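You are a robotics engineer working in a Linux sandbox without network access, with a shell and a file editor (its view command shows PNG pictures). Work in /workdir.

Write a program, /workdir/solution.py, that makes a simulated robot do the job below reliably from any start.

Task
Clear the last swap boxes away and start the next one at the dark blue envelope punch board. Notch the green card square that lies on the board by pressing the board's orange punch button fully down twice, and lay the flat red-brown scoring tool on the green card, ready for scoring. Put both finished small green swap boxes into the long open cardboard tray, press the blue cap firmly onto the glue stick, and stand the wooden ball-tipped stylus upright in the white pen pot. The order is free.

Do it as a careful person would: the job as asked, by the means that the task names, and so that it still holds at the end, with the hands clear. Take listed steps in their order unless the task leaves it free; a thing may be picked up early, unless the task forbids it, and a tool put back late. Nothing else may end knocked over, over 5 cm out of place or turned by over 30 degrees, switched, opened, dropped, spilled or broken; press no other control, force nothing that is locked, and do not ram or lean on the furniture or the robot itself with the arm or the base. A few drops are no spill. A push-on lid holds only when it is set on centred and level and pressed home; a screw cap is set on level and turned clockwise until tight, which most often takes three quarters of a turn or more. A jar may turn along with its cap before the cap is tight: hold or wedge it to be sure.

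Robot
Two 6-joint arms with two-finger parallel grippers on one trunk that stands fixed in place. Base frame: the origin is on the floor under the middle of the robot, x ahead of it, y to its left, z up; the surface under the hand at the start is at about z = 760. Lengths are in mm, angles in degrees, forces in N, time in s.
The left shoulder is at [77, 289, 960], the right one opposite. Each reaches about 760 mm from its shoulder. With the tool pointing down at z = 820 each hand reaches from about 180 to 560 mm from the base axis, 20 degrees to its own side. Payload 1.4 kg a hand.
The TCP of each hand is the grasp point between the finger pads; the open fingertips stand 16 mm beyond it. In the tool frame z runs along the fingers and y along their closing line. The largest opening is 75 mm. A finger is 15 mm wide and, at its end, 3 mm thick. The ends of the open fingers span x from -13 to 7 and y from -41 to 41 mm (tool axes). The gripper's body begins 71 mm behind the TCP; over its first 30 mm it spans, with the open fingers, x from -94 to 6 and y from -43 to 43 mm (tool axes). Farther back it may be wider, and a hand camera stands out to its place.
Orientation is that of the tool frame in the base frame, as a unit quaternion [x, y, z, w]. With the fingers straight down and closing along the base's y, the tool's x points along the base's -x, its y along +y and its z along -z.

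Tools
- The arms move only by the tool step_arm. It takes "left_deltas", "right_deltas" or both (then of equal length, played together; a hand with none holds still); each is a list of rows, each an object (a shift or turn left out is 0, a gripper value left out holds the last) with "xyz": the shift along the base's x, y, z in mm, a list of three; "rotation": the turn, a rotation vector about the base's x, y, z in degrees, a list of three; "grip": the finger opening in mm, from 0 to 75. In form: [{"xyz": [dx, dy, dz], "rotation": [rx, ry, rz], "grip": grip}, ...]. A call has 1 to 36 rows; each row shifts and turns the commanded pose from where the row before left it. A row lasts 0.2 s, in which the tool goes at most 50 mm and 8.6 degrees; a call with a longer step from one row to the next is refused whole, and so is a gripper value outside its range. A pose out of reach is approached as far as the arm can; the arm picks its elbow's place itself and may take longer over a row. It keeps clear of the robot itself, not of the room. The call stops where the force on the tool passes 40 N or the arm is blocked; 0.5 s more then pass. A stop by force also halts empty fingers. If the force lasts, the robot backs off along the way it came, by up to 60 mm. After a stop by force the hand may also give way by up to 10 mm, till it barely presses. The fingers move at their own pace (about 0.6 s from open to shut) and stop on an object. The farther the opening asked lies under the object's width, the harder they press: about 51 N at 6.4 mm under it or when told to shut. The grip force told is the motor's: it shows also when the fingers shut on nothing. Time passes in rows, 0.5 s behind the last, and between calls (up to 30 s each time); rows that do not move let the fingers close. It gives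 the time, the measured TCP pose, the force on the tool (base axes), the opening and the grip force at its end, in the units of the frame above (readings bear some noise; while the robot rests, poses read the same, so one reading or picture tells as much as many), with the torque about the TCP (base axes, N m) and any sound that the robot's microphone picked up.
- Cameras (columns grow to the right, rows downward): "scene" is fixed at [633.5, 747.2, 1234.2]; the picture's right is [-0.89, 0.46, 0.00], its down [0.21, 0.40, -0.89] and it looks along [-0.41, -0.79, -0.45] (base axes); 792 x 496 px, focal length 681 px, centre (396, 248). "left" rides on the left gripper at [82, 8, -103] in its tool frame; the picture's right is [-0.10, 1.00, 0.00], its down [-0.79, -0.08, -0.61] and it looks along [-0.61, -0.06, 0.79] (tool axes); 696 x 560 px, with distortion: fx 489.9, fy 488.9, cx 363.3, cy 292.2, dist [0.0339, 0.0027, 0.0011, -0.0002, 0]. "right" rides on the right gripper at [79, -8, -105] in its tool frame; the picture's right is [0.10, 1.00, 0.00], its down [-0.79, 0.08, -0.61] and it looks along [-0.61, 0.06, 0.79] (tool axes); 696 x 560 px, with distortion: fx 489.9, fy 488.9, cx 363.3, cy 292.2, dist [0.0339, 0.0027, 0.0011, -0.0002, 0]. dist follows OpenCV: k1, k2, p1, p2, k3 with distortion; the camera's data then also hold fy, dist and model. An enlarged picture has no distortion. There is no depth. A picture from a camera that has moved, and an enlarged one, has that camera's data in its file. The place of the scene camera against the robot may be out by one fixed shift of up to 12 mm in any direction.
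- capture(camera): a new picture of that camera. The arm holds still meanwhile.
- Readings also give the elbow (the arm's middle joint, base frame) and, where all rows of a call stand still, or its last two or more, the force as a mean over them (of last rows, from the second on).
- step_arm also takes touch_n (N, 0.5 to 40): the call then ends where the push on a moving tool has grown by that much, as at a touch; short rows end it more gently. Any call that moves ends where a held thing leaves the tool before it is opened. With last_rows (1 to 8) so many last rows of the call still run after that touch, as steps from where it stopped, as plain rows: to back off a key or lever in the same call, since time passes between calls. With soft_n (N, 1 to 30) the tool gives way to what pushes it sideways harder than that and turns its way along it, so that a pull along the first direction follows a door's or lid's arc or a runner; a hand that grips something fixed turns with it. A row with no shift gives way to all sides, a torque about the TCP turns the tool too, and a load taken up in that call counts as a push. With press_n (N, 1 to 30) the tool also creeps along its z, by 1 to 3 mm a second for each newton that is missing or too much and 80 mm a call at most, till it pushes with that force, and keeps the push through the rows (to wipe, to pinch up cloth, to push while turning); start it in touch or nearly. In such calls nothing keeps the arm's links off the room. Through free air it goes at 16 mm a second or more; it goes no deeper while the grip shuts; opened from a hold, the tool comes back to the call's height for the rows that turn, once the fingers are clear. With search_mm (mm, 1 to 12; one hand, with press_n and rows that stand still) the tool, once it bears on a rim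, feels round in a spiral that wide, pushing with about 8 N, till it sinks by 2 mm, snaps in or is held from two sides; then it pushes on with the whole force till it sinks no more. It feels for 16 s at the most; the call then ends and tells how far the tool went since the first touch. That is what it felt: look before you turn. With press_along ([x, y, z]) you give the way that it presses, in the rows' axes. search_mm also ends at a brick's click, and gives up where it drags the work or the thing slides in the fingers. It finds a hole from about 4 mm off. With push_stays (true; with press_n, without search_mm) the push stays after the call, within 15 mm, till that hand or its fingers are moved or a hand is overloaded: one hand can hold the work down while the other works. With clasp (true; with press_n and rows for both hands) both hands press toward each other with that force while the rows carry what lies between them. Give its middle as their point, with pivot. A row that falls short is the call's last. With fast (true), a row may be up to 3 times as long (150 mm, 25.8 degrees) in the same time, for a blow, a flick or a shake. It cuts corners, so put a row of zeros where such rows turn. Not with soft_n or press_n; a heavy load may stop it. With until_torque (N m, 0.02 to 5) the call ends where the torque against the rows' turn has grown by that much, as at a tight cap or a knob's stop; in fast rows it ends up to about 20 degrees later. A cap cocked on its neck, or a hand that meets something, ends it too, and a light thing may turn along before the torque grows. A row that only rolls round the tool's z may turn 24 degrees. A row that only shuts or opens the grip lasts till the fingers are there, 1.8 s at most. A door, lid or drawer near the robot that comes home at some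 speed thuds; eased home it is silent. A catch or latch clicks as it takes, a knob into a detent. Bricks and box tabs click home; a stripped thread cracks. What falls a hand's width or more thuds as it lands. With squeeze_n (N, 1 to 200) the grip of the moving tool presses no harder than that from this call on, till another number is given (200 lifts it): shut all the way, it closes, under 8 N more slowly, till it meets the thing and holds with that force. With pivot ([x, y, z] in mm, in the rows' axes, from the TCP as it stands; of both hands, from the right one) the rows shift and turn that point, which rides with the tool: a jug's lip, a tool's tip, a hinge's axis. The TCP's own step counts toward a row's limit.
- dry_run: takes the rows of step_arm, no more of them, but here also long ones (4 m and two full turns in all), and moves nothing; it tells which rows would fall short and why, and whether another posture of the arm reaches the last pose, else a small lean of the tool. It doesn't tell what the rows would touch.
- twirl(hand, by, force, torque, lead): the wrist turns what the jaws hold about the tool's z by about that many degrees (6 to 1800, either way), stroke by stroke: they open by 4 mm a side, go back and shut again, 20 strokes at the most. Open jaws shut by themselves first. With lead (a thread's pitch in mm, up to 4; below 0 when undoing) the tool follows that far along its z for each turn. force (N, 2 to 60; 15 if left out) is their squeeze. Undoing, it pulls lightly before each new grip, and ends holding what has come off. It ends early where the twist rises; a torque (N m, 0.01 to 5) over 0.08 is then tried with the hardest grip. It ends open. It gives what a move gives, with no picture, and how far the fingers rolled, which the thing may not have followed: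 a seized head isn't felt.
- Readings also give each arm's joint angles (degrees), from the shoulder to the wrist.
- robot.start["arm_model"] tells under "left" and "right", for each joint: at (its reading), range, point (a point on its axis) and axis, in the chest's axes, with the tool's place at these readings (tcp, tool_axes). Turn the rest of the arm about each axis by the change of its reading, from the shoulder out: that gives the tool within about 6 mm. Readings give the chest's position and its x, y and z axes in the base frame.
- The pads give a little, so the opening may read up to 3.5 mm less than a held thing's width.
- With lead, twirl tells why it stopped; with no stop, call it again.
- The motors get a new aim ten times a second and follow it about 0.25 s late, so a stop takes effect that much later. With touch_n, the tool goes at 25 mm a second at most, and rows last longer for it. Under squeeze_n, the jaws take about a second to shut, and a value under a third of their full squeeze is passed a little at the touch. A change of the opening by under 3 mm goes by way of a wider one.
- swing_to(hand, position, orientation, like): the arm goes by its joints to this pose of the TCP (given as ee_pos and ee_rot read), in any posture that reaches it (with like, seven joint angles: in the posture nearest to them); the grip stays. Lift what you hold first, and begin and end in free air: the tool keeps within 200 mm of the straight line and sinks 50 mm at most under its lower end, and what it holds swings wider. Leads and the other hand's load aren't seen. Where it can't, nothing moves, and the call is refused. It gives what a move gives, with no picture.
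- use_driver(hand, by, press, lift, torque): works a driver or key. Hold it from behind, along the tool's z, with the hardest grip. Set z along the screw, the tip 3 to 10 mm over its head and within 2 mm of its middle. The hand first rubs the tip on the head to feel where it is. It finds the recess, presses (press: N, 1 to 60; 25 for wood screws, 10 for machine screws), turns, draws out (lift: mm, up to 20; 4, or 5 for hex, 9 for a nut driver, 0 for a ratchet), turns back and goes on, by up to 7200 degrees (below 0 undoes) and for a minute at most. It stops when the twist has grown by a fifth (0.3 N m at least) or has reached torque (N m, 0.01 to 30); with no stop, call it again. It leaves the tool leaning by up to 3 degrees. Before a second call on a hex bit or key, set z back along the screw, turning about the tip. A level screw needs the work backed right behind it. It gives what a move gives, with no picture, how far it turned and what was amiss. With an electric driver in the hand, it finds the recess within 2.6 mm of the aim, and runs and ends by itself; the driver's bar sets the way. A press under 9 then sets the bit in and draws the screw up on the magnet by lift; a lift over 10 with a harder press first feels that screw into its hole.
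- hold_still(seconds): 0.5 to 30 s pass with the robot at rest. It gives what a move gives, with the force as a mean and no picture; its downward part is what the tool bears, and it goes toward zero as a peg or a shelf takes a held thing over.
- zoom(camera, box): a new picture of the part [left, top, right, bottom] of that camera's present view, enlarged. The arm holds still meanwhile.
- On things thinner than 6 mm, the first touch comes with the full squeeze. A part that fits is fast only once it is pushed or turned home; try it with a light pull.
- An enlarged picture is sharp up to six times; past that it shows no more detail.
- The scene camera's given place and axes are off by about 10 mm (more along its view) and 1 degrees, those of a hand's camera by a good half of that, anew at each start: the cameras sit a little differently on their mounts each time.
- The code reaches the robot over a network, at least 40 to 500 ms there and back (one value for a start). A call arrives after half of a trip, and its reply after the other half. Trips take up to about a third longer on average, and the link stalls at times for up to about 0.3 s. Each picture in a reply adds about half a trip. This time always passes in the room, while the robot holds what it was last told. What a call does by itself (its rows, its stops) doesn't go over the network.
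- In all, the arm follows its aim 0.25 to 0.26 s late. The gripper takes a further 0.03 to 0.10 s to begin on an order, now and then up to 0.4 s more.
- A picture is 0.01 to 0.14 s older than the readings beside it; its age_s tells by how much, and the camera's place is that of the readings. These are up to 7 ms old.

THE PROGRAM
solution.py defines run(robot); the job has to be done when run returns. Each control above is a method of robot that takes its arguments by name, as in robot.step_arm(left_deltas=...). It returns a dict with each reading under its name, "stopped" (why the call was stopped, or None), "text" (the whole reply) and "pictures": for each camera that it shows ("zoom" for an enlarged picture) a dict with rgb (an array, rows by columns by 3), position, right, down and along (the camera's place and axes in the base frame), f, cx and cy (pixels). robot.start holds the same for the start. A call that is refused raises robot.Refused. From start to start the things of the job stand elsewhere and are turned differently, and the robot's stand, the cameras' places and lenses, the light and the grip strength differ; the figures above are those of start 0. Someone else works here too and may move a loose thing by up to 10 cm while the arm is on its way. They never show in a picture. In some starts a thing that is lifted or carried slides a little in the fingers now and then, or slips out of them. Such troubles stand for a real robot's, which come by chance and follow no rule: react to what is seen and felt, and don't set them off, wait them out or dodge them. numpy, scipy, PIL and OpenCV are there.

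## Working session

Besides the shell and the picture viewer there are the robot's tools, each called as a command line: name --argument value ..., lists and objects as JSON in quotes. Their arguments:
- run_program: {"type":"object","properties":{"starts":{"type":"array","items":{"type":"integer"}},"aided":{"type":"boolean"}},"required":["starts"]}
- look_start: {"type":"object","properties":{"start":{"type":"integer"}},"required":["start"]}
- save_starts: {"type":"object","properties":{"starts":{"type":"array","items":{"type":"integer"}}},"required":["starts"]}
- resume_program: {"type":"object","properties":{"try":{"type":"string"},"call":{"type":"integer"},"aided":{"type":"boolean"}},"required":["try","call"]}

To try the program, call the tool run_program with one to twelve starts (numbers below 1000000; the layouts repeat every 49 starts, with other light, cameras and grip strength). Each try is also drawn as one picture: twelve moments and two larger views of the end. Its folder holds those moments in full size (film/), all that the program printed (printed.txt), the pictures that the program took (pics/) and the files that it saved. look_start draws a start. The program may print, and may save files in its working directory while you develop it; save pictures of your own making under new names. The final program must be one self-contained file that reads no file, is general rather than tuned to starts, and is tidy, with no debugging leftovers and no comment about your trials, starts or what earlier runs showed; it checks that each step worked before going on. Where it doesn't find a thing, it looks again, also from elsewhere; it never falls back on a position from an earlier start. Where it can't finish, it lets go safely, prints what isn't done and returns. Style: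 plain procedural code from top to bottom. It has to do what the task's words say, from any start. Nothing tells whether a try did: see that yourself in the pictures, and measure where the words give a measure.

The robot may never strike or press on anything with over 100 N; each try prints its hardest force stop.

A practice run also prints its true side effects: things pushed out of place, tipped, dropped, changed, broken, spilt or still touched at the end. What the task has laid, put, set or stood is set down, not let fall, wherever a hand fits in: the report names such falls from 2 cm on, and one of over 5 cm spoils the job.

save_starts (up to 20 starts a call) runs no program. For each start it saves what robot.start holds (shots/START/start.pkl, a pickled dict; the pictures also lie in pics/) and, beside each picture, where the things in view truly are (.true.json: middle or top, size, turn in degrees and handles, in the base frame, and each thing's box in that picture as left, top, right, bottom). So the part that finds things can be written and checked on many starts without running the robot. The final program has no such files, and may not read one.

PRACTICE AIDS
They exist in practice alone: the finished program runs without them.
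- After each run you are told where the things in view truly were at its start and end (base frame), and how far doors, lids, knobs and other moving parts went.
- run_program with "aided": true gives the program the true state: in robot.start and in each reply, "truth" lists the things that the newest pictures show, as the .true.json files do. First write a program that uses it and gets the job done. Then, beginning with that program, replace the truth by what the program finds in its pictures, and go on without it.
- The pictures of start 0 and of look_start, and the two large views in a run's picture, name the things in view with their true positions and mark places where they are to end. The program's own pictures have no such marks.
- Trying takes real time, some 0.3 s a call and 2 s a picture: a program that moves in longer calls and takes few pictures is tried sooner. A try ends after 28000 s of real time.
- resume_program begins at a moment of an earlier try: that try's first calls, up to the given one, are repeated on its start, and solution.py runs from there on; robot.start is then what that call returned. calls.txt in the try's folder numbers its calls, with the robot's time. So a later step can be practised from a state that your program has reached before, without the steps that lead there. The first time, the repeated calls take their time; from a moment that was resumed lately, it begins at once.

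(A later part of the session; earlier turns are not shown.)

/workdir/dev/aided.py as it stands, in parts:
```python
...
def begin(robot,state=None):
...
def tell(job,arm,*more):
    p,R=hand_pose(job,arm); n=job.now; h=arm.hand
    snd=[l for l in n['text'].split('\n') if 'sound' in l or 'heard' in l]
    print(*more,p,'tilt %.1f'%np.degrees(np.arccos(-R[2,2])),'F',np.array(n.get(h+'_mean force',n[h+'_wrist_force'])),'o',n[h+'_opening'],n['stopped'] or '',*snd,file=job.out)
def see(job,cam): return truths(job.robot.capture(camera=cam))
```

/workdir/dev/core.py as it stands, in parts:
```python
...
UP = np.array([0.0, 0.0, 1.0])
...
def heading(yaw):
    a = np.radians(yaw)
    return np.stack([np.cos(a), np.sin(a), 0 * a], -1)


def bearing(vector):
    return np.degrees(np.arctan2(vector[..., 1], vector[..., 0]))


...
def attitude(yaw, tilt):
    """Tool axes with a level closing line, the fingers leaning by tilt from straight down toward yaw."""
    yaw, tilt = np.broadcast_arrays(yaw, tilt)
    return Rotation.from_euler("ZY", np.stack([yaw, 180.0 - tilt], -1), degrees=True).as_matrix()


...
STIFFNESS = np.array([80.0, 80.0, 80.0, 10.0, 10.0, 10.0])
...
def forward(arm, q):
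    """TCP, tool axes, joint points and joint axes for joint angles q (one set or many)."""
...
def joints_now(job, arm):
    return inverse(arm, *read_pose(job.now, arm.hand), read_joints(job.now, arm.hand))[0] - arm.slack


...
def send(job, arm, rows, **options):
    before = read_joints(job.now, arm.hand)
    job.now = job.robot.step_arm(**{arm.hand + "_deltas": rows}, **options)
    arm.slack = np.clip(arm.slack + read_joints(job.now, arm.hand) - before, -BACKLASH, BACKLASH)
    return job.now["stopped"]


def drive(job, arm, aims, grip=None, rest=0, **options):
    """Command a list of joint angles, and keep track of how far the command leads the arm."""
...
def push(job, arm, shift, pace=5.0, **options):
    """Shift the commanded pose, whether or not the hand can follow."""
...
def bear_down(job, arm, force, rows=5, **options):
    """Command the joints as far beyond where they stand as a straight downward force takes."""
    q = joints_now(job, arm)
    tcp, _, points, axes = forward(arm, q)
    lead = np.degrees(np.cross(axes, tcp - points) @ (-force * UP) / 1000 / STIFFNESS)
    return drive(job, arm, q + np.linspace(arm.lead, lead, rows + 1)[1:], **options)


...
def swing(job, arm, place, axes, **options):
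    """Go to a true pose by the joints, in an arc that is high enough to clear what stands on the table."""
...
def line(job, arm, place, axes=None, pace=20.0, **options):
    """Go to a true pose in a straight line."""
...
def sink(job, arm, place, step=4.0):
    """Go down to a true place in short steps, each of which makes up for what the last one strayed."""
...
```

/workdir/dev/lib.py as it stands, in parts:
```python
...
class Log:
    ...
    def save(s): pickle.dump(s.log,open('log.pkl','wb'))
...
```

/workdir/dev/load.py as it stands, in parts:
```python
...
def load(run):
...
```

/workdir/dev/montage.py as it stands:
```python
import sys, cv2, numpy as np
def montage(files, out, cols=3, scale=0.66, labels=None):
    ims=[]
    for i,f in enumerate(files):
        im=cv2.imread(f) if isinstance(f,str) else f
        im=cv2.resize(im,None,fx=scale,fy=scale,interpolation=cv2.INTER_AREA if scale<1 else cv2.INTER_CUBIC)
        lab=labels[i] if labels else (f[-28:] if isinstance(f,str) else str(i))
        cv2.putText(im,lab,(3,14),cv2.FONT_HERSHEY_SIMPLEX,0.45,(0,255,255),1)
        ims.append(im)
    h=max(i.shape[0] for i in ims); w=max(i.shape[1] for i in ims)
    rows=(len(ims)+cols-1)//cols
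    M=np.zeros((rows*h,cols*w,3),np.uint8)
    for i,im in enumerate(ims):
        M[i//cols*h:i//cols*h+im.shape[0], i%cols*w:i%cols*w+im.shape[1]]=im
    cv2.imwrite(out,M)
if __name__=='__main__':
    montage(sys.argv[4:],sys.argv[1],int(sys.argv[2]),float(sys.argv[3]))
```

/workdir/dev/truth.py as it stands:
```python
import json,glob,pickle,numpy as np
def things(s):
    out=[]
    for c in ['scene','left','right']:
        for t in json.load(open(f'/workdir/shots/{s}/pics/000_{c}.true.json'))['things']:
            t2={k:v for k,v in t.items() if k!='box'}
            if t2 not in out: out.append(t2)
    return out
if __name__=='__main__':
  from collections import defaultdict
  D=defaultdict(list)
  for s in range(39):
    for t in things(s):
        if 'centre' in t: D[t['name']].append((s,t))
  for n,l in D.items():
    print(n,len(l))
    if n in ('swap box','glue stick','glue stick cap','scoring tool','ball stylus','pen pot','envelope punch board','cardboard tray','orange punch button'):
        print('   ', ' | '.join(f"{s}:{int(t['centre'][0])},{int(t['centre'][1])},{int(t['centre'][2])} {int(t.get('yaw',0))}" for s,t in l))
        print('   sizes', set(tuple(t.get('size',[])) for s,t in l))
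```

```bash
cd /workdir; python3 dev/montage.py view/m1.png 2 0.8 runs/016_start34/pics/058_right.png runs/016_start34/pics/073_right.png runs/016_start34/pics/090_right.png $(ls runs/016_start34/film/* | tail -1); ls runs/016_start34/film; cat runs/016_start34/printed.txt | head -30
```

```text
00_59s.png
01_68s.png
02_74s.png
03_74s.png
04_79s.png
05_84s.png
06_89s.png
07_95s.png
08_102s.png
09_102s.png
10_108s.png
11_108s.png
```

View /workdir/view/m1.png

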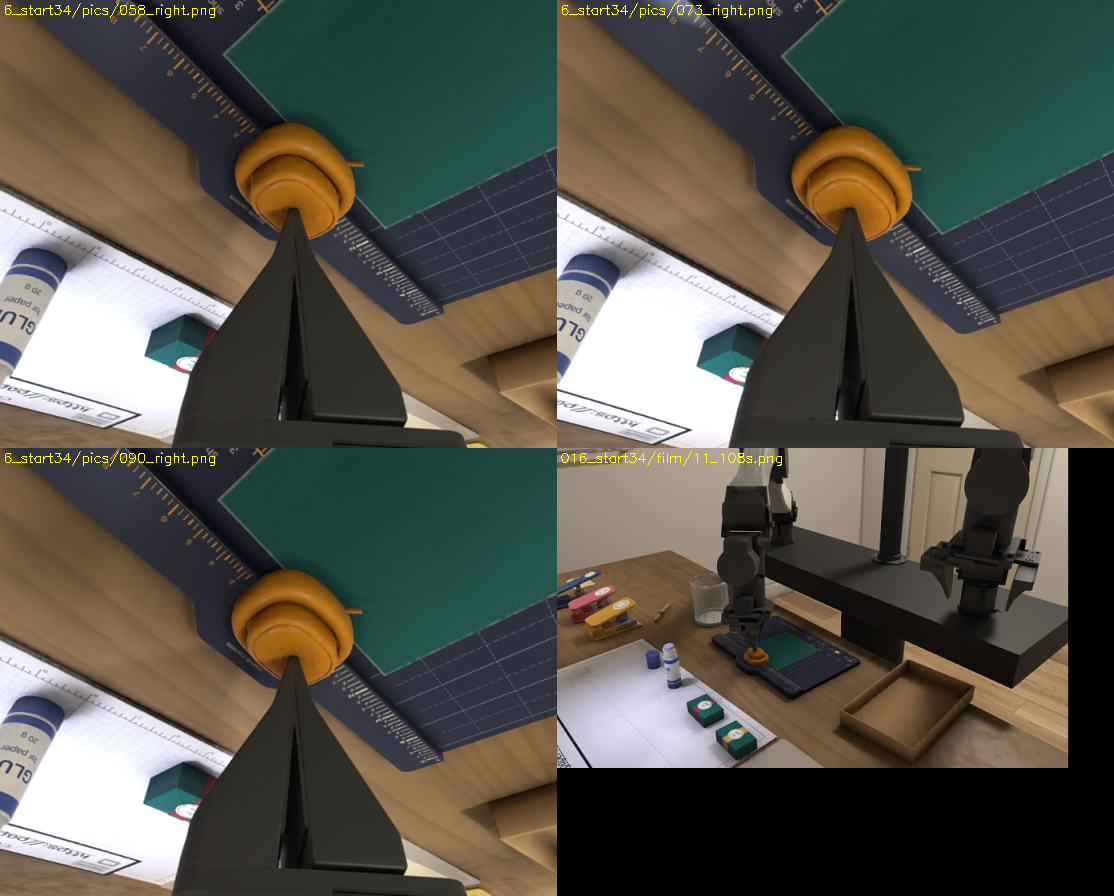

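```bash
cd /workdir; cat > solution.py <<'E'
import sys; sys.path.insert(0,'/workdir/dev')
from aided import *
def run(robot):
    job=begin(robot,'/workdir/runs/009_start34/state.pkl'); arm=job.arms['left']; T=job.things
    p=T['button'].place*[1,1,0]+812*UP; ax=attitude(bearing(p-arm.points[0]),8)
    swing(job,arm,p+50*UP,ax,grip=0); line(job,arm,p+20*UP,ax,rest=1); sink(job,arm,p); tell(job,arm,'button',p)
    def show(l):
        t=see(job,'left'); tell(job,arm,l,t['button'].t['now'] if 'button' in t else None,'lead',arm.lead,'%.0f'%np.linalg.norm(forward(arm,joints_now(job,arm)+arm.lead)[0]-forward(arm,joints_now(job,arm))[0]))
    push(job,arm,-8*UP)
    for f in (10,20,26,29,31,33,35,37,39,41,43):
        s=bear_down(job,arm,f,rows=4 if f<27 else 1,rest=2); show(f)
        if s: print(job.now['text'],file=job.out); break
    bear_down(job,arm,0,rest=2); tell(job,arm,'off'); line(job,arm,p+20*UP,ax,rest=1); sink(job,arm,p); tell(job,arm,'again')
    for f in (30,30):
        send(job,arm,[{}]*30,press_n=f,press_along=[0,0,-1]); show(f)
    for i in range(5):
        s=send(job,arm,[{'xyz':[0,0,-5]},{},{}]); show('more')
        if s: break
    job.robot.save()
E
```

```text
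(no output)
```

resume_program --try "009_start34" --call 35 --aided true

```text
start 34: the program ran to its end; ended at 113 s after 39 calls; force stops 1, the hardest at 40 N; side effects: punch button is still touched; picture: runs/017_start34/film.png
truly, at the start (base frame, mm): orange punch button middle [399.0, 50.0, 787.0], slid to -0.0 (shut 0.0, open 8.0); swap box middle [549.0, 215.0, 773.0], turned -90.0 degrees; cardboard tray top [296.0, 332.0, 764.0], turned -174.0 degrees; swap box middle [549.0, 125.0, 773.0], turned -90.0 degrees; glue stick middle [549.0, 15.0, 804.0], turned -90.0 degrees; scoring tool middle [213.0, -185.0, 763.0], turned -96.0 degrees; card square middle [335.0, 50.0, 768.0]; ball stylus middle [444.0, -280.0, 764.0], turned 44.0 degrees; pen pot top [362.0, -179.0, 764.0], turned -97.0 degrees; pen pot middle [362.0, -179.0, 809.0], turned -97.0 degrees; envelope punch board middle [341.0, 49.0, 771.0], turned -90.0 degrees; cardboard tray middle [296.0, 332.0, 774.0], turned -174.0 degrees; glue stick cap middle [550.0, -70.0, 778.0], turned -90.0 degrees; circle punch lever middle [547.0, -276.0, 802.0], turned to -0.0 degrees (shut 0.0, open 7.0); circle punch middle [553.0, -275.0, 775.0], turned -86.0 degrees; heart punch lever middle [554.0, -385.0, 803.0], turned to -0.0 degrees (shut 0.0, open 7.0)
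truly, at the end (base frame, mm): orange punch button middle [400.0, 50.0, 785.0], slid to 1.7 (shut 0.0, open 8.0); swap box middle [549.0, 215.0, 773.0], turned -90.0 degrees; cardboard tray top [296.0, 332.0, 764.0], turned -174.0 degrees; swap box middle [549.0, 125.0, 773.0], turned -90.0 degrees; glue stick middle [549.0, 15.0, 804.0], turned -90.0 degrees; scoring tool middle [213.0, -185.0, 763.0], turned -96.0 degrees; card square middle [335.0, 50.0, 768.0]; ball stylus middle [444.0, -280.0, 764.0], turned 44.0 degrees; pen pot top [362.0, -179.0, 764.0], turned -97.0 degrees; envelope punch board middle [341.0, 49.0, 771.0], turned -90.0 degrees; glue stick cap middle [550.0, -70.0, 778.0], turned -90.0 degrees; pen pot middle [362.0, -179.0, 809.0], turned -97.0 degrees; grid paper pad middle [649.0, 35.0, 762.0], turned -86.0 degrees; cardboard tray middle [296.0, 332.0, 774.0], turned -174.0 degrees; heart punch lever middle [554.0, -385.0, 803.0], turned to -0.0 degrees (shut 0.0, open 7.0); circle punch lever middle [547.0, -276.0, 802.0], turned to -0.0 degrees (shut 0.0, open 7.0)
truly, parts that move: orange punch button slides from 0 (shut) to 8 (open) mm: -0 at the start, -0 to 8 on the way, 1.7 at the end; circle punch lever turns from 0 (shut) to 7 (open) degrees: -0 at the start, -0 to -0 on the way, -0 at the end; heart punch lever turns from 0 (shut) to 7 (open) degrees: -0 at the start, -0 to -0 on the way, -0 at the end; flower embosser lever turns from 0 (shut) to 7 (open) degrees: -0 at the start, -0 to -0 on the way, -0 at the end
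```

```bash
cd /workdir; cat $(ls -d runs/* | tail -1)/out.txt
```

```text
button [396.1  50.  812. ] [396.   50.4 811.9] tilt 8.3 F [ 0.2 -0.3  0.6] o 0.0 
10 0.5 lead [ 0.1  2.6  1.8 -0.3 -0.  -0. ] 30 [396.   50.7 806.8] tilt 8.3 F [-2.1  1.9  8.9] o 0.0 
20 0.8 lead [-0.1  5.5  3.3 -0.4  0.   0. ] 60 [395.5  50.3 804.9] tilt 8.2 F [ 0.2 -0.7 18.8] o 0.0 
26 1.0 lead [-0.   7.5  3.8 -0.5 -0.1  0.1] 78 [394.2  51.2 803.1] tilt 8.0 F [-0.8  1.2 25. ] o 0.0 
29 1.1 lead [-0.1  8.1  4.4 -0.9 -0.  -0. ] 86 [392.7  51.8 800.7] tilt 7.6 F [-0.5  0.6 28.2] o 0.0 
31 1.2 lead [ 0.   8.4  5.  -1.5  0.   0. ] 90 [391.4  52.7 797.7] tilt 7.0 F [ 1.1 -0.8 29.4] o 0.0 
33 1.9 lead [-0.1  9.1  5.5 -2.  -0.   0.1] 97 [391.5  52.2 796.3] tilt 6.9 F [-1.6  1.2 31.7] o 0.0 
35 2.9 lead [0. 0. 0. 0. 0. 0.] 0 [395.8  48.5 804.9] tilt 8.3 F [ 1.6 -0.9 57.2] o 0.3 stopped in row 3 (left hand): the force on the tool passed its limit at 40 N (the readings are from after the stop); the commanded pose is now the measured one heard: click
time: 85.8
left_ee_pos: [398.5, 42.4, 807.6]
left_ee_rot: [0.308, 0.948, -0.024, 0.078]
left_wrist_force: [-0.5, 1.0, 6.7]
left_mean force: [1.62, -0.87, 57.25]
left_moment: [0.09, 0.07, -0.02]
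left_opening: 0.3
left_grasp_force: 1.6
left_joint angles: [37.3, 42.6, 0.0, 85.1, 42.9, 90.4, 1.2]
left_elbow: [216.0, 179.2, 1153.0]
right_ee_pos: [262.6, -400.3, 985.8]
right_ee_rot: [0.18, 0.984, 0.0, 0.008]
right_wrist_force: [0.6, -0.2, 0.2]
right_mean force: [1.65, 0.21, 0.65]
right_moment: [0.01, 0.02, 0.02]
right_opening: 74.9
right_grasp_force: 0.1
right_joint angles: [-25.6, -1.3, 0.0, 104.5, 76.0, 89.7, -4.9]
right_elbow: [73.0, -309.1, 1227.9]
left joints allow a turn about the tool's z of: [120.0, -120.0]
chest position: [0.0, 0.1, 960.0]
chest axes: [[1.0, 0.0, 0.0001], [0.0, 1.0, 0.0], [-0.0001, 0.0, 1.0]]
heard: click
stops so far: 1, the hardest at 40 N
stopped in row 3 (left hand): the force on the tool passed its limit at 40 N (the readings are from after the stop); the commanded pose is now the measured one
off [395.9  48.4 805. ] tilt 8.4 F [-0.1  0.6  6. ] o 0.3 
again [397.   49.9 812.4] tilt 7.5 F [-0.1 -0.4  1.3] o 0.3 
30 8.0 lead [-0.6 -1.  -0.3  0.2  0.2  0.1] 10 [397.3  50.2 796.1] tilt 7.5 F [-5.   3.2 23. ] o 0.3  heard: click
30 8.0 lead [-0.6 -1.  -0.3  0.2  0.2  0.1] 10 [396.8  50.5 792.7] tilt 7.1 F [-6.6  4.3 30.6] o 0.3 
more 8.0 lead [-0.6 -1.  -0.3  0.2  0.2  0.1] 10 [396.8  51.  791.7] tilt 6.8 F [-6.7  3.7 32.4] o 0.3 
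more 8.0 lead [-0.6 -1.  -0.3  0.2  0.2  0.1] 10 [396.4  51.2 791.3] tilt 6.7 F [-8.4  5.1 34.4] o 0.3 
more 1.6 lead [-0.6 -1.  -0.3  0.2  0.2  0.1] 10 [395.7  50.7 805.9] tilt 6.8 F [-9.5  5.7 36.8] o 0.3 stopped in row 3 (left hand): the arm was blocked (hand on something outside); the commanded pose is now the measured one
```

```bash
cd /workdir
cat > solution.py <<'E'
import sys; sys.path.insert(0,'/workdir/dev')
from aided import *
def run(robot):
    job=begin(robot,'/workdir/runs/009_start34/state.pkl'); arm=job.arms['right']; T=job.things
    p=T['button'].place*[1,1,0]+812*UP; ax=attitude(bearing(p-arm.points[0]),8)
    swing(job,arm,p+50*UP,ax,grip=0); line(job,arm,p+20*UP,ax,rest=1); sink(job,arm,p); tell(job,arm,'button',p)
    def show(l):
        t=see(job,arm.hand); tell(job,arm,l,t['button'].t['now'] if 'button' in t else None,job.now[arm.hand+'_wrist_force'],job.now['time'])
    for k in range(2):
        push(job,arm,-8*UP); bear_down(job,arm,20,rows=4); show(20)
        for f in (30,30,30):
            send(job,arm,[{}]*15,press_n=f,press_along=[0,0,-1]); show(f)
            if 'click' in job.now['text']: break
        else:
            for i in range(6):
                s=send(job,arm,[{'xyz':[0,0,-3]},{},{}]); show('more')
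                if s or 'click' in job.now['text']: break
        print(job.now['text'].split('chest axes')[1],file=job.out)
        send(job,arm,[{'xyz':[0,0,10]}]*3+[{}]); show('up30')
        send(job,arm,[{'xyz':[0,0,10]}]*3+[{}]); show('up60')
        send(job,arm,[{'xyz':[0,0,10]}]*3+[{}]); show('up90')
        send(job,arm,[{'xyz':[0,0,10]}]*3+[{}]); show('up120')
        arm.lead=np.zeros(6)
        line(job,arm,p+20*UP,ax,rest=1); tell(job,arm,'over'); sink(job,arm,p); tell(job,arm,'again')
    job.robot.save()
E
```

```text
(no output)
```

resume_program --try "009_start34" --call 35 --aided true

```text
start 34: the program ran to its end; ended at 145 s after 79 calls; force stops 0; side effects: none; picture: runs/018_start34/film.png
truly, at the start (base frame, mm): orange punch button middle [399.0, 50.0, 787.0], slid to -0.0 (shut 0.0, open 8.0); swap box middle [549.0, 215.0, 773.0], turned -90.0 degrees; cardboard tray top [296.0, 332.0, 764.0], turned -174.0 degrees; swap box middle [549.0, 125.0, 773.0], turned -90.0 degrees; glue stick middle [549.0, 15.0, 804.0], turned -90.0 degrees; scoring tool middle [213.0, -185.0, 763.0], turned -96.0 degrees; card square middle [335.0, 50.0, 768.0]; ball stylus middle [444.0, -280.0, 764.0], turned 44.0 degrees; pen pot top [362.0, -179.0, 764.0], turned -97.0 degrees; pen pot middle [362.0, -179.0, 809.0], turned -97.0 degrees; envelope punch board middle [341.0, 49.0, 771.0], turned -90.0 degrees; cardboard tray middle [296.0, 332.0, 774.0], turned -174.0 degrees; glue stick cap middle [550.0, -70.0, 778.0], turned -90.0 degrees; circle punch lever middle [547.0, -276.0, 802.0], turned to -0.0 degrees (shut 0.0, open 7.0); circle punch middle [553.0, -275.0, 775.0], turned -86.0 degrees; heart punch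 lever middle [554.0, -385.0, 803.0], turned to -0.0 degrees (shut 0.0, open 7.0)
truly, at the end (base frame, mm): orange punch button middle [400.0, 50.0, 787.0], slid to -0.0 (shut 0.0, open 8.0); swap box middle [549.0, 215.0, 773.0], turned -90.0 degrees; cardboard tray top [296.0, 332.0, 764.0], turned -174.0 degrees; swap box middle [549.0, 125.0, 773.0], turned -90.0 degrees; glue stick middle [549.0, 15.0, 804.0], turned -90.0 degrees; scoring tool middle [213.0, -185.0, 763.0], turned -96.0 degrees; card square middle [335.0, 50.0, 768.0]; ball stylus middle [444.0, -280.0, 764.0], turned 44.0 degrees; pen pot top [362.0, -179.0, 764.0], turned -97.0 degrees; envelope punch board middle [341.0, 49.0, 771.0], turned -90.0 degrees; glue stick cap middle [550.0, -70.0, 778.0], turned -90.0 degrees; cardboard tray middle [296.0, 332.0, 774.0], turned -174.0 degrees; pen pot middle [362.0, -179.0, 809.0], turned -97.0 degrees; grid paper pad middle [649.0, 35.0, 762.0], turned -86.0 degrees; circle punch lever middle [547.0, -276.0, 802.0], turned to -0.0 degrees (shut 0.0, open 7.0); web address sign middle [760.0, 50.0, 764.0]
truly, parts that move: orange punch button slides from 0 (shut) to 8 (open) mm: -0 at the start, -0 to 1.2 on the way, -0 at the end; circle punch lever turns from 0 (shut) to 7 (open) degrees: -0 at the start, -0 to -0 on the way, -0 at the end; heart punch lever turns from 0 (shut) to 7 (open) degrees: -0 at the start, -0 to -0 on the way, -0 at the end; flower embosser lever turns from 0 (shut) to 7 (open) degrees: -0 at the start, -0 to -0 on the way, -0 at the end
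```

```bash
cd /workdir; cat $(ls -d runs/* | tail -1)/out.txt
```

```text
button [396.1  50.  812. ] [394.5  48.8 810.4] tilt 7.6 F [ 4.5  5.  -0.7] o 0.0 
20 0.8 [-4.0, -3.8, 17.3] 78.2 [392.7  50.1 802.1] tilt 7.2 F [-4.  -3.8 17.3] o 0.0 
30 1.1 [-3.1, -2.3, 28.3] 82.0 [392.5  49.8 797. ] tilt 6.3 F [-3.1 -3.6 25.4] o 0.0 
30 1.2 [-1.1, -1.6, 30.0] 85.7 [391.4  49.  793. ] tilt 5.7 F [-1.9 -2.3 29.5] o 0.0 
30 0.2 [-1.9, -2.4, 3.5] 87.8 [390.6  48.3 806.6] tilt 5.9 F [-2.4 -2.5 30.7] o 0.0 stopped in row 7 (right hand): the arm was blocked (hand on something outside); the commanded pose is now the measured one
more 0.2 [-0.8, -1.0, 5.4] 89.1 [390.7  48.4 806.4] tilt 5.9 F [-0.3 -0.9  5.7] o 0.0 
more 0.4 [0.3, -0.8, 6.5] 90.4 [390.5  48.1 805.8] tilt 5.8 F [ 0.6 -0.1  6.5] o 0.0 
more 0.5 [1.1, 0.9, 7.6] 91.7 [390.5  48.1 805.6] tilt 5.8 F [ 0.5 -0.2  8.1] o 0.0 
more 0.5 [3.3, 3.6, 9.7] 93.0 [390.5  48.1 805.4] tilt 6.0 F [4.  3.6 9.7] o 0.0 
more 0.6 [2.7, 3.3, 10.3] 94.4 [390.6  47.9 805. ] tilt 6.0 F [ 2.6  3.3 10.4] o 0.0 
more 0.6 [0.2, -0.5, 10.5] 95.7 [390.4  48.  804.7] tilt 6.0 F [-0.2 -0.4 10.9] o 0.0 
: [[1.0, 0.0, 0.0002], [0.0, 1.0, 0.0], [-0.0002, 0.0, 1.0]]
stops so far: 1
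up30 -0.0 [-5.3, -6.3, -1.5] 97.2 [391.8  49.3 810.9] tilt 6.2 F [-5.3 -6.3 -1.5] o 0.0 
up60 -0.0 [-3.9, -4.9, -0.8] 98.7 [390.7  48.6 833.8] tilt 5.6 F [-3.9 -4.9 -0.8] o 0.0 
up90 -0.0 [-5.6, -5.8, -0.6] 100.2 [392.6  51.1 868.7] tilt 6.3 F [-5.6 -5.8 -0.6] o 0.0 
up120 -0.0 [-6.4, -6.5, -1.5] 101.7 [391.2  50.7 897.7] tilt 6.2 F [-6.4 -6.5 -1.5] o 0.0 
over [396.4  48.6 826.6] tilt 7.1 F [ 3.7  4.2 -0.2] o 0.0 
again [396.9  50.3 812.7] tilt 7.8 F [ 3.4  2.8 -1.1] o 0.0 
20 0.8 [-2.3, -2.2, 19.1] 111.7 [395.9  51.4 801.4] tilt 7.3 F [-2.3 -2.2 19.1] o 0.0 
30 1.1 [-3.4, -3.8, 27.6] 115.4 [395.4  50.6 796.5] tilt 6.4 F [-3.  -2.9 25.9] o 0.0 
30 0.1 [-1.8, -1.7, 5.1] 119.3 [394.6  49.5 806.5] tilt 6.3 F [-2.3 -2.1 29.5] o 0.0 stopped in row 15 (right hand): the arm was blocked (hand on something outside); the commanded pose is now the measured one
30 1.0 [-1.8, -0.6, 26.6] 123.0 [394.4  50.  800.5] tilt 6.4 F [ 1.4  1.5 19.4] o 0.0 
more 1.1 [-2.0, -1.6, 27.0] 124.3 [394.4  50.  800.2] tilt 6.4 F [-1.8 -2.  26.8] o 0.0 
more 1.1 [-2.1, -0.7, 28.0] 125.6 [394.4  50.1 800. ] tilt 6.4 F [-2.6 -2.9 27.8] o 0.0 
more 1.1 [-0.7, -2.5, 28.7] 126.9 [394.5  50.  799.9] tilt 6.5 F [-1.9 -1.7 28.8] o 0.0 
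more 1.1 [-2.6, -2.5, 28.4] 128.2 [394.6  49.9 799.6] tilt 6.5 F [-2.9 -3.  28.8] o 0.0 
more 1.1 [-3.6, -3.2, 30.1] 129.6 [394.7  49.8 799.4] tilt 6.5 F [-3.7 -4.2 30. ] o 0.0 
more 1.2 [-4.9, -5.0, 30.5] 130.9 [394.6  50.  798.9] tilt 6.5 F [-4.5 -4.5 30.7] o 0.0 
: [[1.0, 0.0, 0.0005], [0.0, 1.0, 0.0001], [-0.0005, -0.0001, 1.0]]
stops so far: 2
up30 0.9 [0.9, 2.2, 22.1] 132.4 [394.8  50.1 801.6] tilt 6.7 F [ 0.9  2.2 22.1] o 0.0 
up60 0.7 [0.2, 1.3, 13.4] 133.9 [394.5  49.8 803.9] tilt 6.7 F [ 0.2  1.3 13.4] o 0.0 
up90 -0.0 [-7.2, -8.6, 0.4] 135.4 [395.3  50.4 807. ] tilt 6.9 F [-7.2 -8.6  0.4] o 0.0 
up120 -0.0 [-4.3, -5.4, 0.4] 136.9 [395.2  51.6 829.3] tilt 6.6 F [-4.3 -5.4  0.4] o 0.0 
over [394.7  48.3 824.4] tilt 6.7 F [ 4.1  5.3 -0.4] o 0.0 
again [397.   50.8 813.4] tilt 7.8 F [1.6 1.5 0.1] o 0.0 
```

```bash
cd /workdir; cat > solution.py <<'E'
import sys; sys.path.insert(0,'/workdir/dev')
from aided import *
def lead_for(arm,q,force):
    tcp, _, points, axes = forward(arm, q)
    return np.degrees(np.cross(axes, tcp - points) @ force / 1000 / STIFFNESS)
def run(robot):
    job=begin(robot,'/workdir/runs/009_start34/state.pkl'); arm=job.arms['right']; T=job.things
    p=T['button'].place*[1,1,0]+812*UP; yaw=bearing(p-arm.points[0])
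    def show(l):
        t=see(job,arm.hand); tell(job,arm,l,t['button'].t['now'] if 'button' in t else None,job.now[arm.hand+'_wrist_force'],job.now['time'],[x for x in job.now['text'].split('\n') if 'stops so' in x])
    for tilt,lean,F in ((14,10,35),(14,10,38),(22,18,36),(8,0,40)):
        ax=attitude(yaw,tilt); q0=p+heading(yaw)*(-16*np.sin(np.radians(tilt))+3)
        swing(job,arm,q0+30*UP,ax,grip=0); line(job,arm,q0+15*UP,ax,rest=1); sink(job,arm,q0); tell(job,arm,'--- button',tilt,lean,F)
        d=attitude(yaw,lean)[:,2]
        push(job,arm,-8*UP); q=joints_now(job,arm)
        drive(job,arm,q+np.linspace(arm.lead,lead_for(arm,q,22*d),5)[1:],rest=1); show(22)
        q=joints_now(job,arm); L=lead_for(arm,q,F*d); print(L,file=job.out)
        s=drive(job,arm,q+np.linspace(arm.lead,L,3)[1:],rest=4); show(F)
        q=joints_now(job,arm)
        drive(job,arm,q+np.linspace(arm.lead,0*L,5)[1:],rest=1); show(0)
        line(job,arm,q0+30*UP,ax,rest=1)
    job.robot.save()
E
```

```text
(no output)
```

resume_program --try "009_start34" --call 35 --aided true

```text
start 34: the program ran to its end; ended at 127 s after 56 calls; force stops 1, the hardest at 40 N; side effects: none; picture: runs/019_start34/film.png
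truly, at the start (base frame, mm): orange punch button middle [399.0, 50.0, 787.0], slid to -0.0 (shut 0.0, open 8.0); swap box middle [549.0, 215.0, 773.0], turned -90.0 degrees; cardboard tray top [296.0, 332.0, 764.0], turned -174.0 degrees; swap box middle [549.0, 125.0, 773.0], turned -90.0 degrees; glue stick middle [549.0, 15.0, 804.0], turned -90.0 degrees; scoring tool middle [213.0, -185.0, 763.0], turned -96.0 degrees; card square middle [335.0, 50.0, 768.0]; ball stylus middle [444.0, -280.0, 764.0], turned 44.0 degrees; pen pot top [362.0, -179.0, 764.0], turned -97.0 degrees; pen pot middle [362.0, -179.0, 809.0], turned -97.0 degrees; envelope punch board middle [341.0, 49.0, 771.0], turned -90.0 degrees; cardboard tray middle [296.0, 332.0, 774.0], turned -174.0 degrees; glue stick cap middle [550.0, -70.0, 778.0], turned -90.0 degrees; circle punch lever middle [547.0, -276.0, 802.0], turned to -0.0 degrees (shut 0.0, open 7.0); circle punch middle [553.0, -275.0, 775.0], turned -86.0 degrees; heart punch lever middle [554.0, -385.0, 803.0], turned to -0.0 degrees (shut 0.0, open 7.0)
truly, at the end (base frame, mm): orange punch button middle [399.0, 50.0, 787.0], slid to -0.0 (shut 0.0, open 8.0); swap box middle [549.0, 215.0, 773.0], turned -90.0 degrees; cardboard tray top [296.0, 332.0, 764.0], turned -174.0 degrees; swap box middle [549.0, 125.0, 773.0], turned -90.0 degrees; glue stick middle [549.0, 15.0, 804.0], turned -90.0 degrees; scoring tool middle [213.0, -185.0, 763.0], turned -96.0 degrees; card square middle [335.0, 50.0, 768.0]; ball stylus middle [444.0, -280.0, 764.0], turned 44.0 degrees; pen pot top [362.0, -179.0, 764.0], turned -97.0 degrees; envelope punch board middle [341.0, 49.0, 771.0], turned -90.0 degrees; glue stick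 cap middle [550.0, -70.0, 778.0], turned -90.0 degrees; cardboard tray middle [296.0, 332.0, 774.0], turned -174.0 degrees; pen pot middle [362.0, -179.0, 809.0], turned -97.0 degrees; grid paper pad middle [649.0, 35.0, 762.0], turned -86.0 degrees; circle punch lever middle [547.0, -276.0, 802.0], turned to -0.0 degrees (shut 0.0, open 7.0); circle punch middle [553.0, -275.0, 775.0], turned -86.0 degrees
truly, parts that move: orange punch button slides from 0 (shut) to 8 (open) mm: -0 at the start, -0 to 8 on the way, -0 at the end; circle punch lever turns from 0 (shut) to 7 (open) degrees: -0 at the start, -0 to -0 on the way, -0 at the end; heart punch lever turns from 0 (shut) to 7 (open) degrees: -0 at the start, -0 to -0 on the way, -0 at the end; flower embosser lever turns from 0 (shut) to 7 (open) degrees: -0 at the start, -0 to -0 on the way, -0 at the end
```

```bash
cd /workdir; cat $(ls -d runs/* | tail -1)/out.txt
```

```text
--- button 14 10 35 [395.2  48.3 810.9] tilt 14.4 F [1.1 0.4 1. ] o 0.0 
22 0.8 [0.4, 0.4, 19.4] 78.4 [] [396.4  49.8 802.3] tilt 14.4 F [ 0.4  0.4 19.4] o 0.0 
[-0.1 11.1  5.4 -1.1  0.4 -0.1]
35 1.2 [-3.1, -3.1, 29.6] 80.4 [] [393.7  47.5 792.7] tilt 12.6 F [-3.5 -3.2 30.1] o 0.0 
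0 -0.0 [-4.3, -5.1, 2.6] 82.1 [] [397.   50.4 807. ] tilt 13.7 F [-4.3 -5.1  2.6] o 0.0 
--- button 14 10 38 [395.8  50.  813.4] tilt 14.7 F [1.5 0.9 1.5] o 0.0 
22 0.8 [-1.0, -0.9, 18.1] 95.8 [] [395.   49.4 802.2] tilt 14.5 F [-1.  -0.9 18.1] o 0.0 
[-0.1 12.   5.9 -1.1  0.4 -0.1]
38 -0.0 [-0.1, 0.3, 3.6] 97.5 ['stops so far: 1'] [395.8  50.5 806.7] tilt 14.3 F [-3.5 -3.2 31.5] o 0.0 stopped in row 5 (right hand): the arm was blocked (hand on something outside); the commanded pose is now the measured one
0 0.0 [-0.7, -1.4, 4.8] 99.2 ['stops so far: 1'] [395.9  50.7 806.9] tilt 14.4 F [-0.8 -1.1  4.5] o 0.0 
--- button 22 18 36 [390.6  44.7 809.4] tilt 20.4 F [-2.9 -3.9  0.5] o 0.0 
22 1.0 [-3.5, -4.3, 24.2] 107.6 ['stops so far: 1'] [390.6  45.2 801.3] tilt 20.0 F [-3.5 -4.3 24.2] o 0.0 
[-0.1 10.3  4.4 -3.2  0.4 -0.1]
36 1.6 [-3.9, -5.0, 7.3] 109.1 ['stops so far: 2, the hardest at 40 N'] [392.9  47.1 804.6] tilt 20.2 F [-5.2 -6.3 33.7] o 0.1 stopped in row 4 (right hand): the force on the tool passed its limit at 40 N (the readings are from after the stop); the commanded pose is now the measured one heard: click
0 1.6 [-0.9, -2.8, 5.1] 110.8 ['stops so far: 2, the hardest at 40 N'] [392.8  47.5 805. ] tilt 20.3 F [-2.  -2.4  6.1] o 0.1 
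--- button 8 0 40 [396.9  52.  812.1] tilt 8.2 F [-0.1  0.4  1.1] o 0.0 
22 8.0 [0.8, -1.4, 22.6] 121.8 ['stops so far: 2, the hardest at 40 N'] [396.1  52.1 792.7] tilt 7.2 F [ 0.8 -1.4 22.6] o 0.0  heard: click
[-0.  13.7  7.2  1.4  0.6 -0.2]
40 1.2 [-5.3, -7.0, 5.0] 123.2 ['stops so far: 3, the hardest at 40 N'] [397.8  52.7 804.6] tilt 7.4 F [-6.  -6.  38.6] o 0.0 stopped in row 4 (right hand): the arm was blocked (hand on something outside); the commanded pose is now the measured one
0 1.2 [-6.2, -8.5, 4.6] 125.0 ['stops so far: 3, the hardest at 40 N'] [398.   52.9 804.8] tilt 7.4 F [-6.9 -8.2  5.3] o 0.0 
```

```bash
cd /workdir
python3 - <<'E'
import sys; sys.path.insert(0,'dev')
from truth import *
import pickle
for s in range(39):
    T={}
    for t in things(s):
        if 'centre' in t and not (t['name']=='card square' and t['centre'][2]<766): T[t['name']]=t
    c=T['card square']['centre']
    print(s,(int(c[0]-335),int(c[1])),*[f"{n.split()[-1]} {T[n]['centre'][0]:.0f},{T[n]['centre'][1]:.0f}/{T[n]['yaw']:.0f}" if n in T else '-' for n in ('scoring tool','ball stylus','pen pot','cardboard tray')],sep=' | ')
st=pickle.load(open('shots/0/start.pkl','rb')); print(st['arm_model']['left']['range'],st['arm_model']['left']['point'])
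print(sorted({t['name'] for s in range(39) for t in things(s)}))
E
```

```text
0 | (0, 0) | tool 320,-229/64 | stylus 353,-328/165 | pot 440,-195/-90 | tray 340,325/2
1 | (0, 50) | tool 321,-171/-46 | stylus 345,-312/-28 | pot 440,-145/-90 | tray 339,327/48
2 | (0, 0) | tool 300,-249/136 | stylus 395,-406/-166 | pot 440,-195/-90 | tray 301,285/-101
3 | (0, 50) | tool 218,-155/96 | stylus 323,-248/175 | pot 416,-164/112 | tray 354,415/-91
4 | (50, 100) | tool 371,-116/-80 | stylus 455,-231/-143 | pot 490,-116/-97 | tray 348,472/6
5 | (50, 100) | tool 283,-154/-135 | stylus 391,-316/144 | pot 490,-95/-90 | tray 398,390/-128
6 | (50, 50) | tool 336,-235/160 | stylus 475,-377/-94 | pot 490,-145/-90 | tray 309,314/-95
7 | (50, 50) | tool 318,-228/-126 | stylus 448,-280/35 | pot 466,-171/8 | tray 364,412/-128
8 | (0, 50) | tool 250,-213/-100 | stylus 427,-299/144 | pot 351,-176/-1 | tray 329,349/133
9 | (0, 50) | tool 340,-168/104 | stylus 474,-328/95 | pot 439,-183/90 | tray 373,297/-91
10 | (0, 50) | tool 263,-245/-81 | stylus 316,-237/89 | pot 440,-145/-90 | tray 310,357/-21
11 | (-50, 50) | tool 271,-174/-112 | stylus 224,-261/165 | pot 390,-145/-90 | tray 293,332/-121
12 | (0, 50) | tool 248,-163/127 | stylus 335,-303/19 | pot 440,-145/-90 | tray 307,309/141
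13 | (0, 50) | tool 280,-180/-130 | stylus 317,-267/21 | pot 391,-156/-158 | tray 323,321/-135
14 | (0, 0) | tool 350,-222/-117 | stylus 401,-371/-166 | pot 440,-195/-90 | tray 344,319/-119
15 | (50, 50) | tool 360,-186/58 | stylus 458,-300/13 | pot 490,-145/-90 | tray 397,434/147
16 | (50, 50) | tool 365,-226/-19 | stylus 483,-306/120 | pot 490,-145/-90 | tray 361,386/117
17 | (-50, 50) | tool 286,-170/59 | stylus 384,-250/31 | pot 390,-145/-90 | tray 315,321/105
18 | (0, 100) | tool 289,-134/22 | stylus 278,-209/-28 | pot 440,-95/-90 | tray 294,383/-156
19 | (0, 100) | tool 259,-142/157 | stylus 425,-290/-65 | pot 440,-95/-90 | tray 358,394/-73
20 | (50, 50) | tool 383,-184/86 | stylus 455,-316/34 | pot 490,-145/-90 | tray 389,346/-30
21 | (0, 50) | tool 245,-171/-168 | stylus 379,-255/-134 | pot 440,-145/-90 | tray 299,324/142
22 | (0, 0) | tool 249,-210/-175 | stylus 419,-341/60 | pot 398,-219/-152 | tray 305,287/159
23 | (0, 100) | tool 245,-155/159 | stylus 327,-296/-144 | pot 440,-95/-90 | tray 354,464/125
24 | (0, 50) | tool 341,-247/-100 | stylus 396,-363/-178 | pot 440,-145/-90 | tray 327,397/6
25 | (50, 50) | tool 305,-142/-178 | stylus 355,-308/128 | pot 490,-145/-90 | tray 333,333/-124
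26 | (50, 100) | tool 277,-107/96 | stylus 427,-294/42 | pot 480,-152/160 | tray 381,368/-96
27 | (50, 0) | tool 376,-238/-55 | stylus 418,-322/171 | pot 483,-243/179 | tray 337,250/-154
28 | (0, 50) | tool 261,-217/98 | stylus 381,-272/-43 | pot 339,-178/-180 | tray 304,402/-20
29 | (-50, 50) | tool 262,-180/76 | stylus 385,-276/57 | pot 369,-142/180 | tray 284,294/-7
30 | (50, 50) | tool 317,-255/-167 | stylus 472,-258/13 | pot 400,-156/116 | tray 403,324/166
31 | (-50, 50) | tool 221,-225/45 | stylus 333,-321/-155 | pot 390,-145/-90 | tray 301,312/-36
32 | (-50, 100) | tool 255,-160/-161 | stylus 377,-328/54 | pot 390,-95/-90 | tray 292,386/-110
33 | (0, 50) | tool 250,-218/-151 | stylus 435,-223/-7 | pot 407,-152/8 | tray 300,334/-108
34 | (0, 50) | tool 213,-185/-96 | stylus 444,-280/44 | pot 362,-179/-97 | tray 296,332/-174
35 | (0, 100) | tool 268,-178/-149 | stylus 358,-288/12 | pot 409,-105/-94 | tray 305,348/24
36 | (0, 0) | tool 277,-253/127 | stylus 444,-418/133 | pot 440,-195/-90 | tray 298,281/138
37 | (50, 100) | tool 340,-141/-25 | stylus 356,-257/-110 | pot 490,-95/-90 | tray 409,463/-170
38 | (-50, 50) | tool 237,-142/-16 | stylus 278,-261/-145 | pot 380,-155/-26 | tray 299,387/113
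[[-148.0, 173.0], [-88.0, 118.0], [0.0, 0.0], [2.0, 175.0], [-88.0, 88.0], [2.0, 178.0], [-118.0, 118.0]] [[60.0, 300.0, -40.9], [76.8, 289.1, 0.0], [76.8, 289.1, 0.0], [148.3, 242.7, 249.9], [359.7, 105.7, 237.5], [393.1, 84.0, 163.6], [360.2, 105.6, 128.2]]
['ball stylus', 'card square', 'cardboard tray', 'circle punch', 'circle punch lever', 'craft mat', 'envelope punch board', 'glue stick', 'glue stick cap', 'grid paper pad', 'heart punch lever', 'kitchen scale', 'orange punch button', 'pen pot', 'scoring tool', 'swap box']
```

```bash
cd /workdir; cat runs/009_start34/out.txt | head -30; cat runs/010_start34/solution.py; ls runs/010_start34/pics | head -40; cat runs/010_start34/out.txt | head -40
```

```text
[332.1  50.   -0.2 104.3] 0.877793485839076 [7, 8] [(array([ 0. ,  0.3, -0. ,  0.3, -1.4, -1.6]), array([-3.6, -3.5,  5. , -0.3, -0.6, -0.3]), array([ 0.1,  1.3,  0.1,  0.5, -0.9,  0.4])), (array([-0. , -0.2,  0.2,  3.8,  0.3,  1.9]), array([-0.4, -3.6, -5.3,  0.2,  0. ,  0.1]), array([15.2, -1.3, -4.9, -0.2, -0.6,  0.1]))]
calls 35
table 0 [ 328.  -328.9  783.9] tilt 0.4 F [-1.2 -0.3  1.9] o 0.2 
782 [ 328.2 -328.8  782. ] tilt 0.4 F [-0.3 -0.5  2.1] o 0.2 
779 [ 328.8 -329.1  779. ] tilt 0.3 F [-0.   0.1  2. ] o 0.2 
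776 [ 328.  -329.3  775.4] tilt 0.5 F [-1.7  0.   1.8] o 0.2 
773 [ 328.8 -329.1  774. ] tilt 0.4 F [0.2 0.2 3.8] o 0.2 
770 [ 328.7 -329.4  773.7] tilt 0.4 F [ 0.6 -0.   5.8] o 0.2 
767 [ 328.9 -329.4  773.6] tilt 0.4 F [-0.2  0.3  8.7] o 0.2 
764 [ 328.7 -329.4  773.2] tilt 0.4 F [-1.3  0.5 10.6] o 0.2 
761 [ 328.8 -329.5  772.8] tilt 0.4 F [-3.   0.7 12.7] o 0.2 
table 35 [ 327.7 -329.3  783.9] tilt 34.8 F [-1.3 -0.8  3.2] o 0.2 
782 [ 329.  -329.5  781.1] tilt 34.9 F [ 0.  -0.2  2.7] o 0.2 
779 [ 329.3 -329.7  778.5] tilt 34.9 F [-0.8 -0.1  3.2] o 0.2 
776 [ 328.8 -329.5  776.2] tilt 34.9 F [-0.8 -0.9  3.2] o 0.2 
773 [ 329.2 -329.3  774.6] tilt 35.1 F [-4.7 -0.  10.3] o 0.2 
770 [ 329.1 -329.4  774.1] tilt 35.1 F [-7.8  0.7 17.7] o 0.2 
767 [ 329.1 -329.2  773.5] tilt 35.3 F [-12.6   1.2  25.5] o 0.2 
764 [ 328.2 -329.4  771.7] tilt 35.2 F [-15.5   1.5  31.9] o 0.2 
761 [ 327.4 -328.8  770.2] tilt 35.2 F [-16.5   0.9  34.4] o 0.2 
table -12 [ 327.9 -330.3  786.9] tilt 12.6 F [-1.7 -0.5  1.3] o 0.2 
782 [ 328.5 -330.5  784.4] tilt 12.5 F [-2.1 -0.1  2.1] o 0.2 
779 [ 329.5 -330.2  781.2] tilt 12.4 F [-0.9 -0.4  2. ] o 0.2 
776 [ 329.4 -329.9  779.3] tilt 12.4 F [-0.5 -0.1  1.7] o 0.2 
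773 [ 330.9 -330.5  775.9] tilt 12.2 F [-0.2 -0.2  1.9] o 0.2 
770 [ 331.2 -330.4  775.5] tilt 12.2 F [-1.6 -0.1  4.3] o 0.2 
767 [ 331.3 -330.6  775.2] tilt 12.1 F [-0.1  0.   6. ] o 0.2 
764 [ 331.1 -330.8  774.6] tilt 12.1 F [-0.9 -0.1  7.9] o 0.2 
761 [ 331.4 -330.8  774.3] tilt 12.0 F [-1.9 -0.1  8.7] o 0.2 
button [396.1  50.  815. ] [396.8  49.1 815.2] tilt 9.9 F [-4.1 -4.7  0.5] o 0.2 
import sys; sys.path.insert(0,'/workdir/dev')
from aided import *
def run(robot):
    job=begin(robot,'/workdir/runs/009_start34/state.pkl'); arm=job.arms['right']; T=job.things
    def rep(*a):
        t=see(job,'right'); c,s=t.get('cap'),t.get('stick'); tell(job,arm,*a,*[(x.place.tolist(),x.t['tilt']) if x else None for x in (c,s)]); return c,s
    ax=attitude(25,24); p=T['cap'].place*[1,1,0]+785*UP
    swing(job,arm,p+60*UP,ax,grip=45); line(job,arm,p+15*UP,ax,rest=1); line(job,arm,p,ax,pace=8,rest=1); settle(job,arm,p,ax); rep('at cap')
    send(job,arm,[{'grip':0},{}]); rep('shut'); off=hand_pose(job,arm)[0]-T['cap'].place
    line(job,arm,p+100*UP,ax); q=T['stick'].place*[1,1,0]+off+(845+14+6)*UP
    line(job,arm,q+10*UP,ax,rest=1); line(job,arm,q,ax,rest=1); settle(job,arm,q,ax,.6); c,s=rep('above')
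    job.robot.zoom(camera='right',box=[230,120,490,330])
    for i in range(14):
        line(job,arm,q-3*(i+1)*UP,ax,rest=2) if i<7 else send(job,arm,[{'xyz':[0,0,-3]},{},{}]); rep(i)
    for i in range(8):
        send(job,arm,[{'xyz':[0,0,-2]}]*4+[{},{}]); rep('push',i)
    job.robot.save()
054_right.json
054_right.png
056_right.json
056_right.png
066_right.json
066_right.png
067_zoom.json
067_zoom.png
070_right.json
070_right.png
072_right.json
072_right.png
074_right.json
074_right.png
076_right.json
076_right.png
079_right.json
079_right.png
081_right.json
081_right.png
083_right.json
083_right.png
086_right.json
086_right.png
088_right.json
088_right.png
090_right.json
090_right.png
092_right.json
092_right.png
095_right.json
095_right.png
097_right.json
097_right.png
099_right.json
099_right.png
101_right.json
101_right.png
104_right.json
104_right.png
at cap ([550.0, -70.0, 778.0], 0) ([549.0, 15.0, 804.0], 0) [546.3 -69.8 785.2] tilt 23.8 F [-4.8 -2.6  1.2] o 45.0 
shut ([550.0, -70.0, 778.0], 0) ([549.0, 15.0, 804.0], 0) [546.5 -69.8 785.2] tilt 23.8 F [-2.4 -0.8  0.8] o 24.2 
above ([535.0, 5.0, 859.0], 0) ([550.0, 15.0, 805.0], 1) [539.6  10.  865.1] tilt 21.9 F [5.  4.  0.9] o 24.2 stopped in row 4 (right hand): the force on the tool passed its limit at 40 N (the readings are from after the stop); the commanded pose is now the measured one
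0 ([543.0, 10.0, 866.0], 2) ([549.0, 15.0, 804.0], 0) [548.4  16.8 877. ] tilt 25.2 F [-4.  -2.9 -1.4] o 24.2 
1 ([545.0, 13.0, 859.0], 2) ([550.0, 15.0, 805.0], 0) [547.9  17.  868.9] tilt 24.8 F [10.5  7.1  0.7] o 24.2 
2 ([545.0, 13.0, 859.0], 1) ([550.0, 15.0, 804.0], 0) [546.8  15.9 868.1] tilt 24.8 F [6.2 3.7 1.1] o 24.2 
3 ([545.0, 13.0, 856.0], 1) ([548.0, 14.0, 805.0], 2) [546.1  16.1 864.3] tilt 24.7 F [ 0.5 -0.4  1.2] o 24.2 
4 ([545.0, 13.0, 854.0], 1) ([548.0, 14.0, 805.0], 2) [546.1  16.8 863.1] tilt 24.5 F [-4.2 -3.3  0.2] o 24.2 
5 ([552.0, 17.0, 853.0], 3) ([552.0, 16.0, 805.0], 4) [552.1  20.5 860.9] tilt 26.2 F [4.6 3.1 3.4] o 24.2 
6 ([543.0, 11.0, 838.0], 0) ([543.0, 11.0, 804.0], 0) [543.5  13.9 846. ] tilt 23.3 F [1.1 1.3 1.8] o 24.2  heard: snap
7 ([543.0, 11.0, 838.0], 0) ([543.0, 11.0, 804.0], 0) [543.5  13.3 846. ] tilt 23.3 F [4.1 3.5 3.2] o 24.2 
8 ([543.0, 11.0, 838.0], 0) ([543.0, 11.0, 804.0], 0) [543.4  13.5 845.7] tilt 23.2 F [3.6 2.6 3.5] o 24.2 
9 ([543.0, 11.0, 838.0], 0) ([543.0, 11.0, 804.0], 0) [543.1  12.8 845.2] tilt 23.3 F [7.7 5.4 5.2] o 24.2 
10 ([543.0, 11.0, 838.0], 0) ([544.0, 11.0, 804.0], 0) [543.2  13.  845. ] tilt 23.3 F [6.2 4.5 6.7] o 24.2 
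11 ([544.0, 11.0, 838.0], 0) ([544.0, 11.0, 804.0], 0) [543.   13.2 844.7] tilt 23.5 F [7.3 5.5 7.2] o 24.2 
12 ([544.0, 11.0, 838.0], 0) ([544.0, 11.0, 804.0], 0) [543.2  13.2 844.6] tilt 23.6 F [6.8 5.4 8. ] o 24.2 
13 ([544.0, 11.0, 838.0], 0) ([544.0, 11.0, 804.0], 0) [542.9  13.2 844.2] tilt 23.7 F [6.2 4.5 8.9] o 24.2 
push 0 ([544.0, 11.0, 838.0], 1) ([544.0, 11.0, 804.0], 0) [542.7  13.1 843.7] tilt 24.0 F [ 5.7  4.4 10.4] o 24.2 
push 1 ([544.0, 11.0, 838.0], 1) ([545.0, 11.0, 804.0], 1) [542.8  12.8 842.6] tilt 24.2 F [ 4.8  3.9 11.6] o 24.2 
push 2 ([545.0, 12.0, 838.0], 1) ([546.0, 12.0, 804.0], 0) [544.   13.7 842.1] tilt 24.6 F [ 2.   2.  13.8] o 24.2 
push 3 ([547.0, 13.0, 838.0], 0) ([547.0, 13.0, 804.0], 0) [545.2  13.9 841.3] tilt 25.2 F [ 3.4  3.2 15.7] o 24.2 
push 4 ([548.0, 13.0, 838.0], 0) ([548.0, 13.0, 804.0], 1) [546.5  14.8 840.6] tilt 25.6 F [-0.8  0.1 16.6] o 24.2 
push 5 ([556.0, 18.0, 838.0], 1) ([556.0, 18.0, 804.0], 0) [552.9  19.1 839.9] tilt 27.5 F [-4.3 -2.4 15.7] o 24.2 
push 6 ([564.0, 22.0, 838.0], 1) ([564.0, 23.0, 804.0], 1) [560.1  24.  839. ] tilt 29.5 F [-4.  -2.2 16.5] o 24.2 
push 7 ([566.0, 24.0, 838.0], 1) ([566.0, 24.0, 804.0], 1) [562.3  25.4 838.4] tilt 30.2 F [-4.2 -2.1 18.1] o 24.2 
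```

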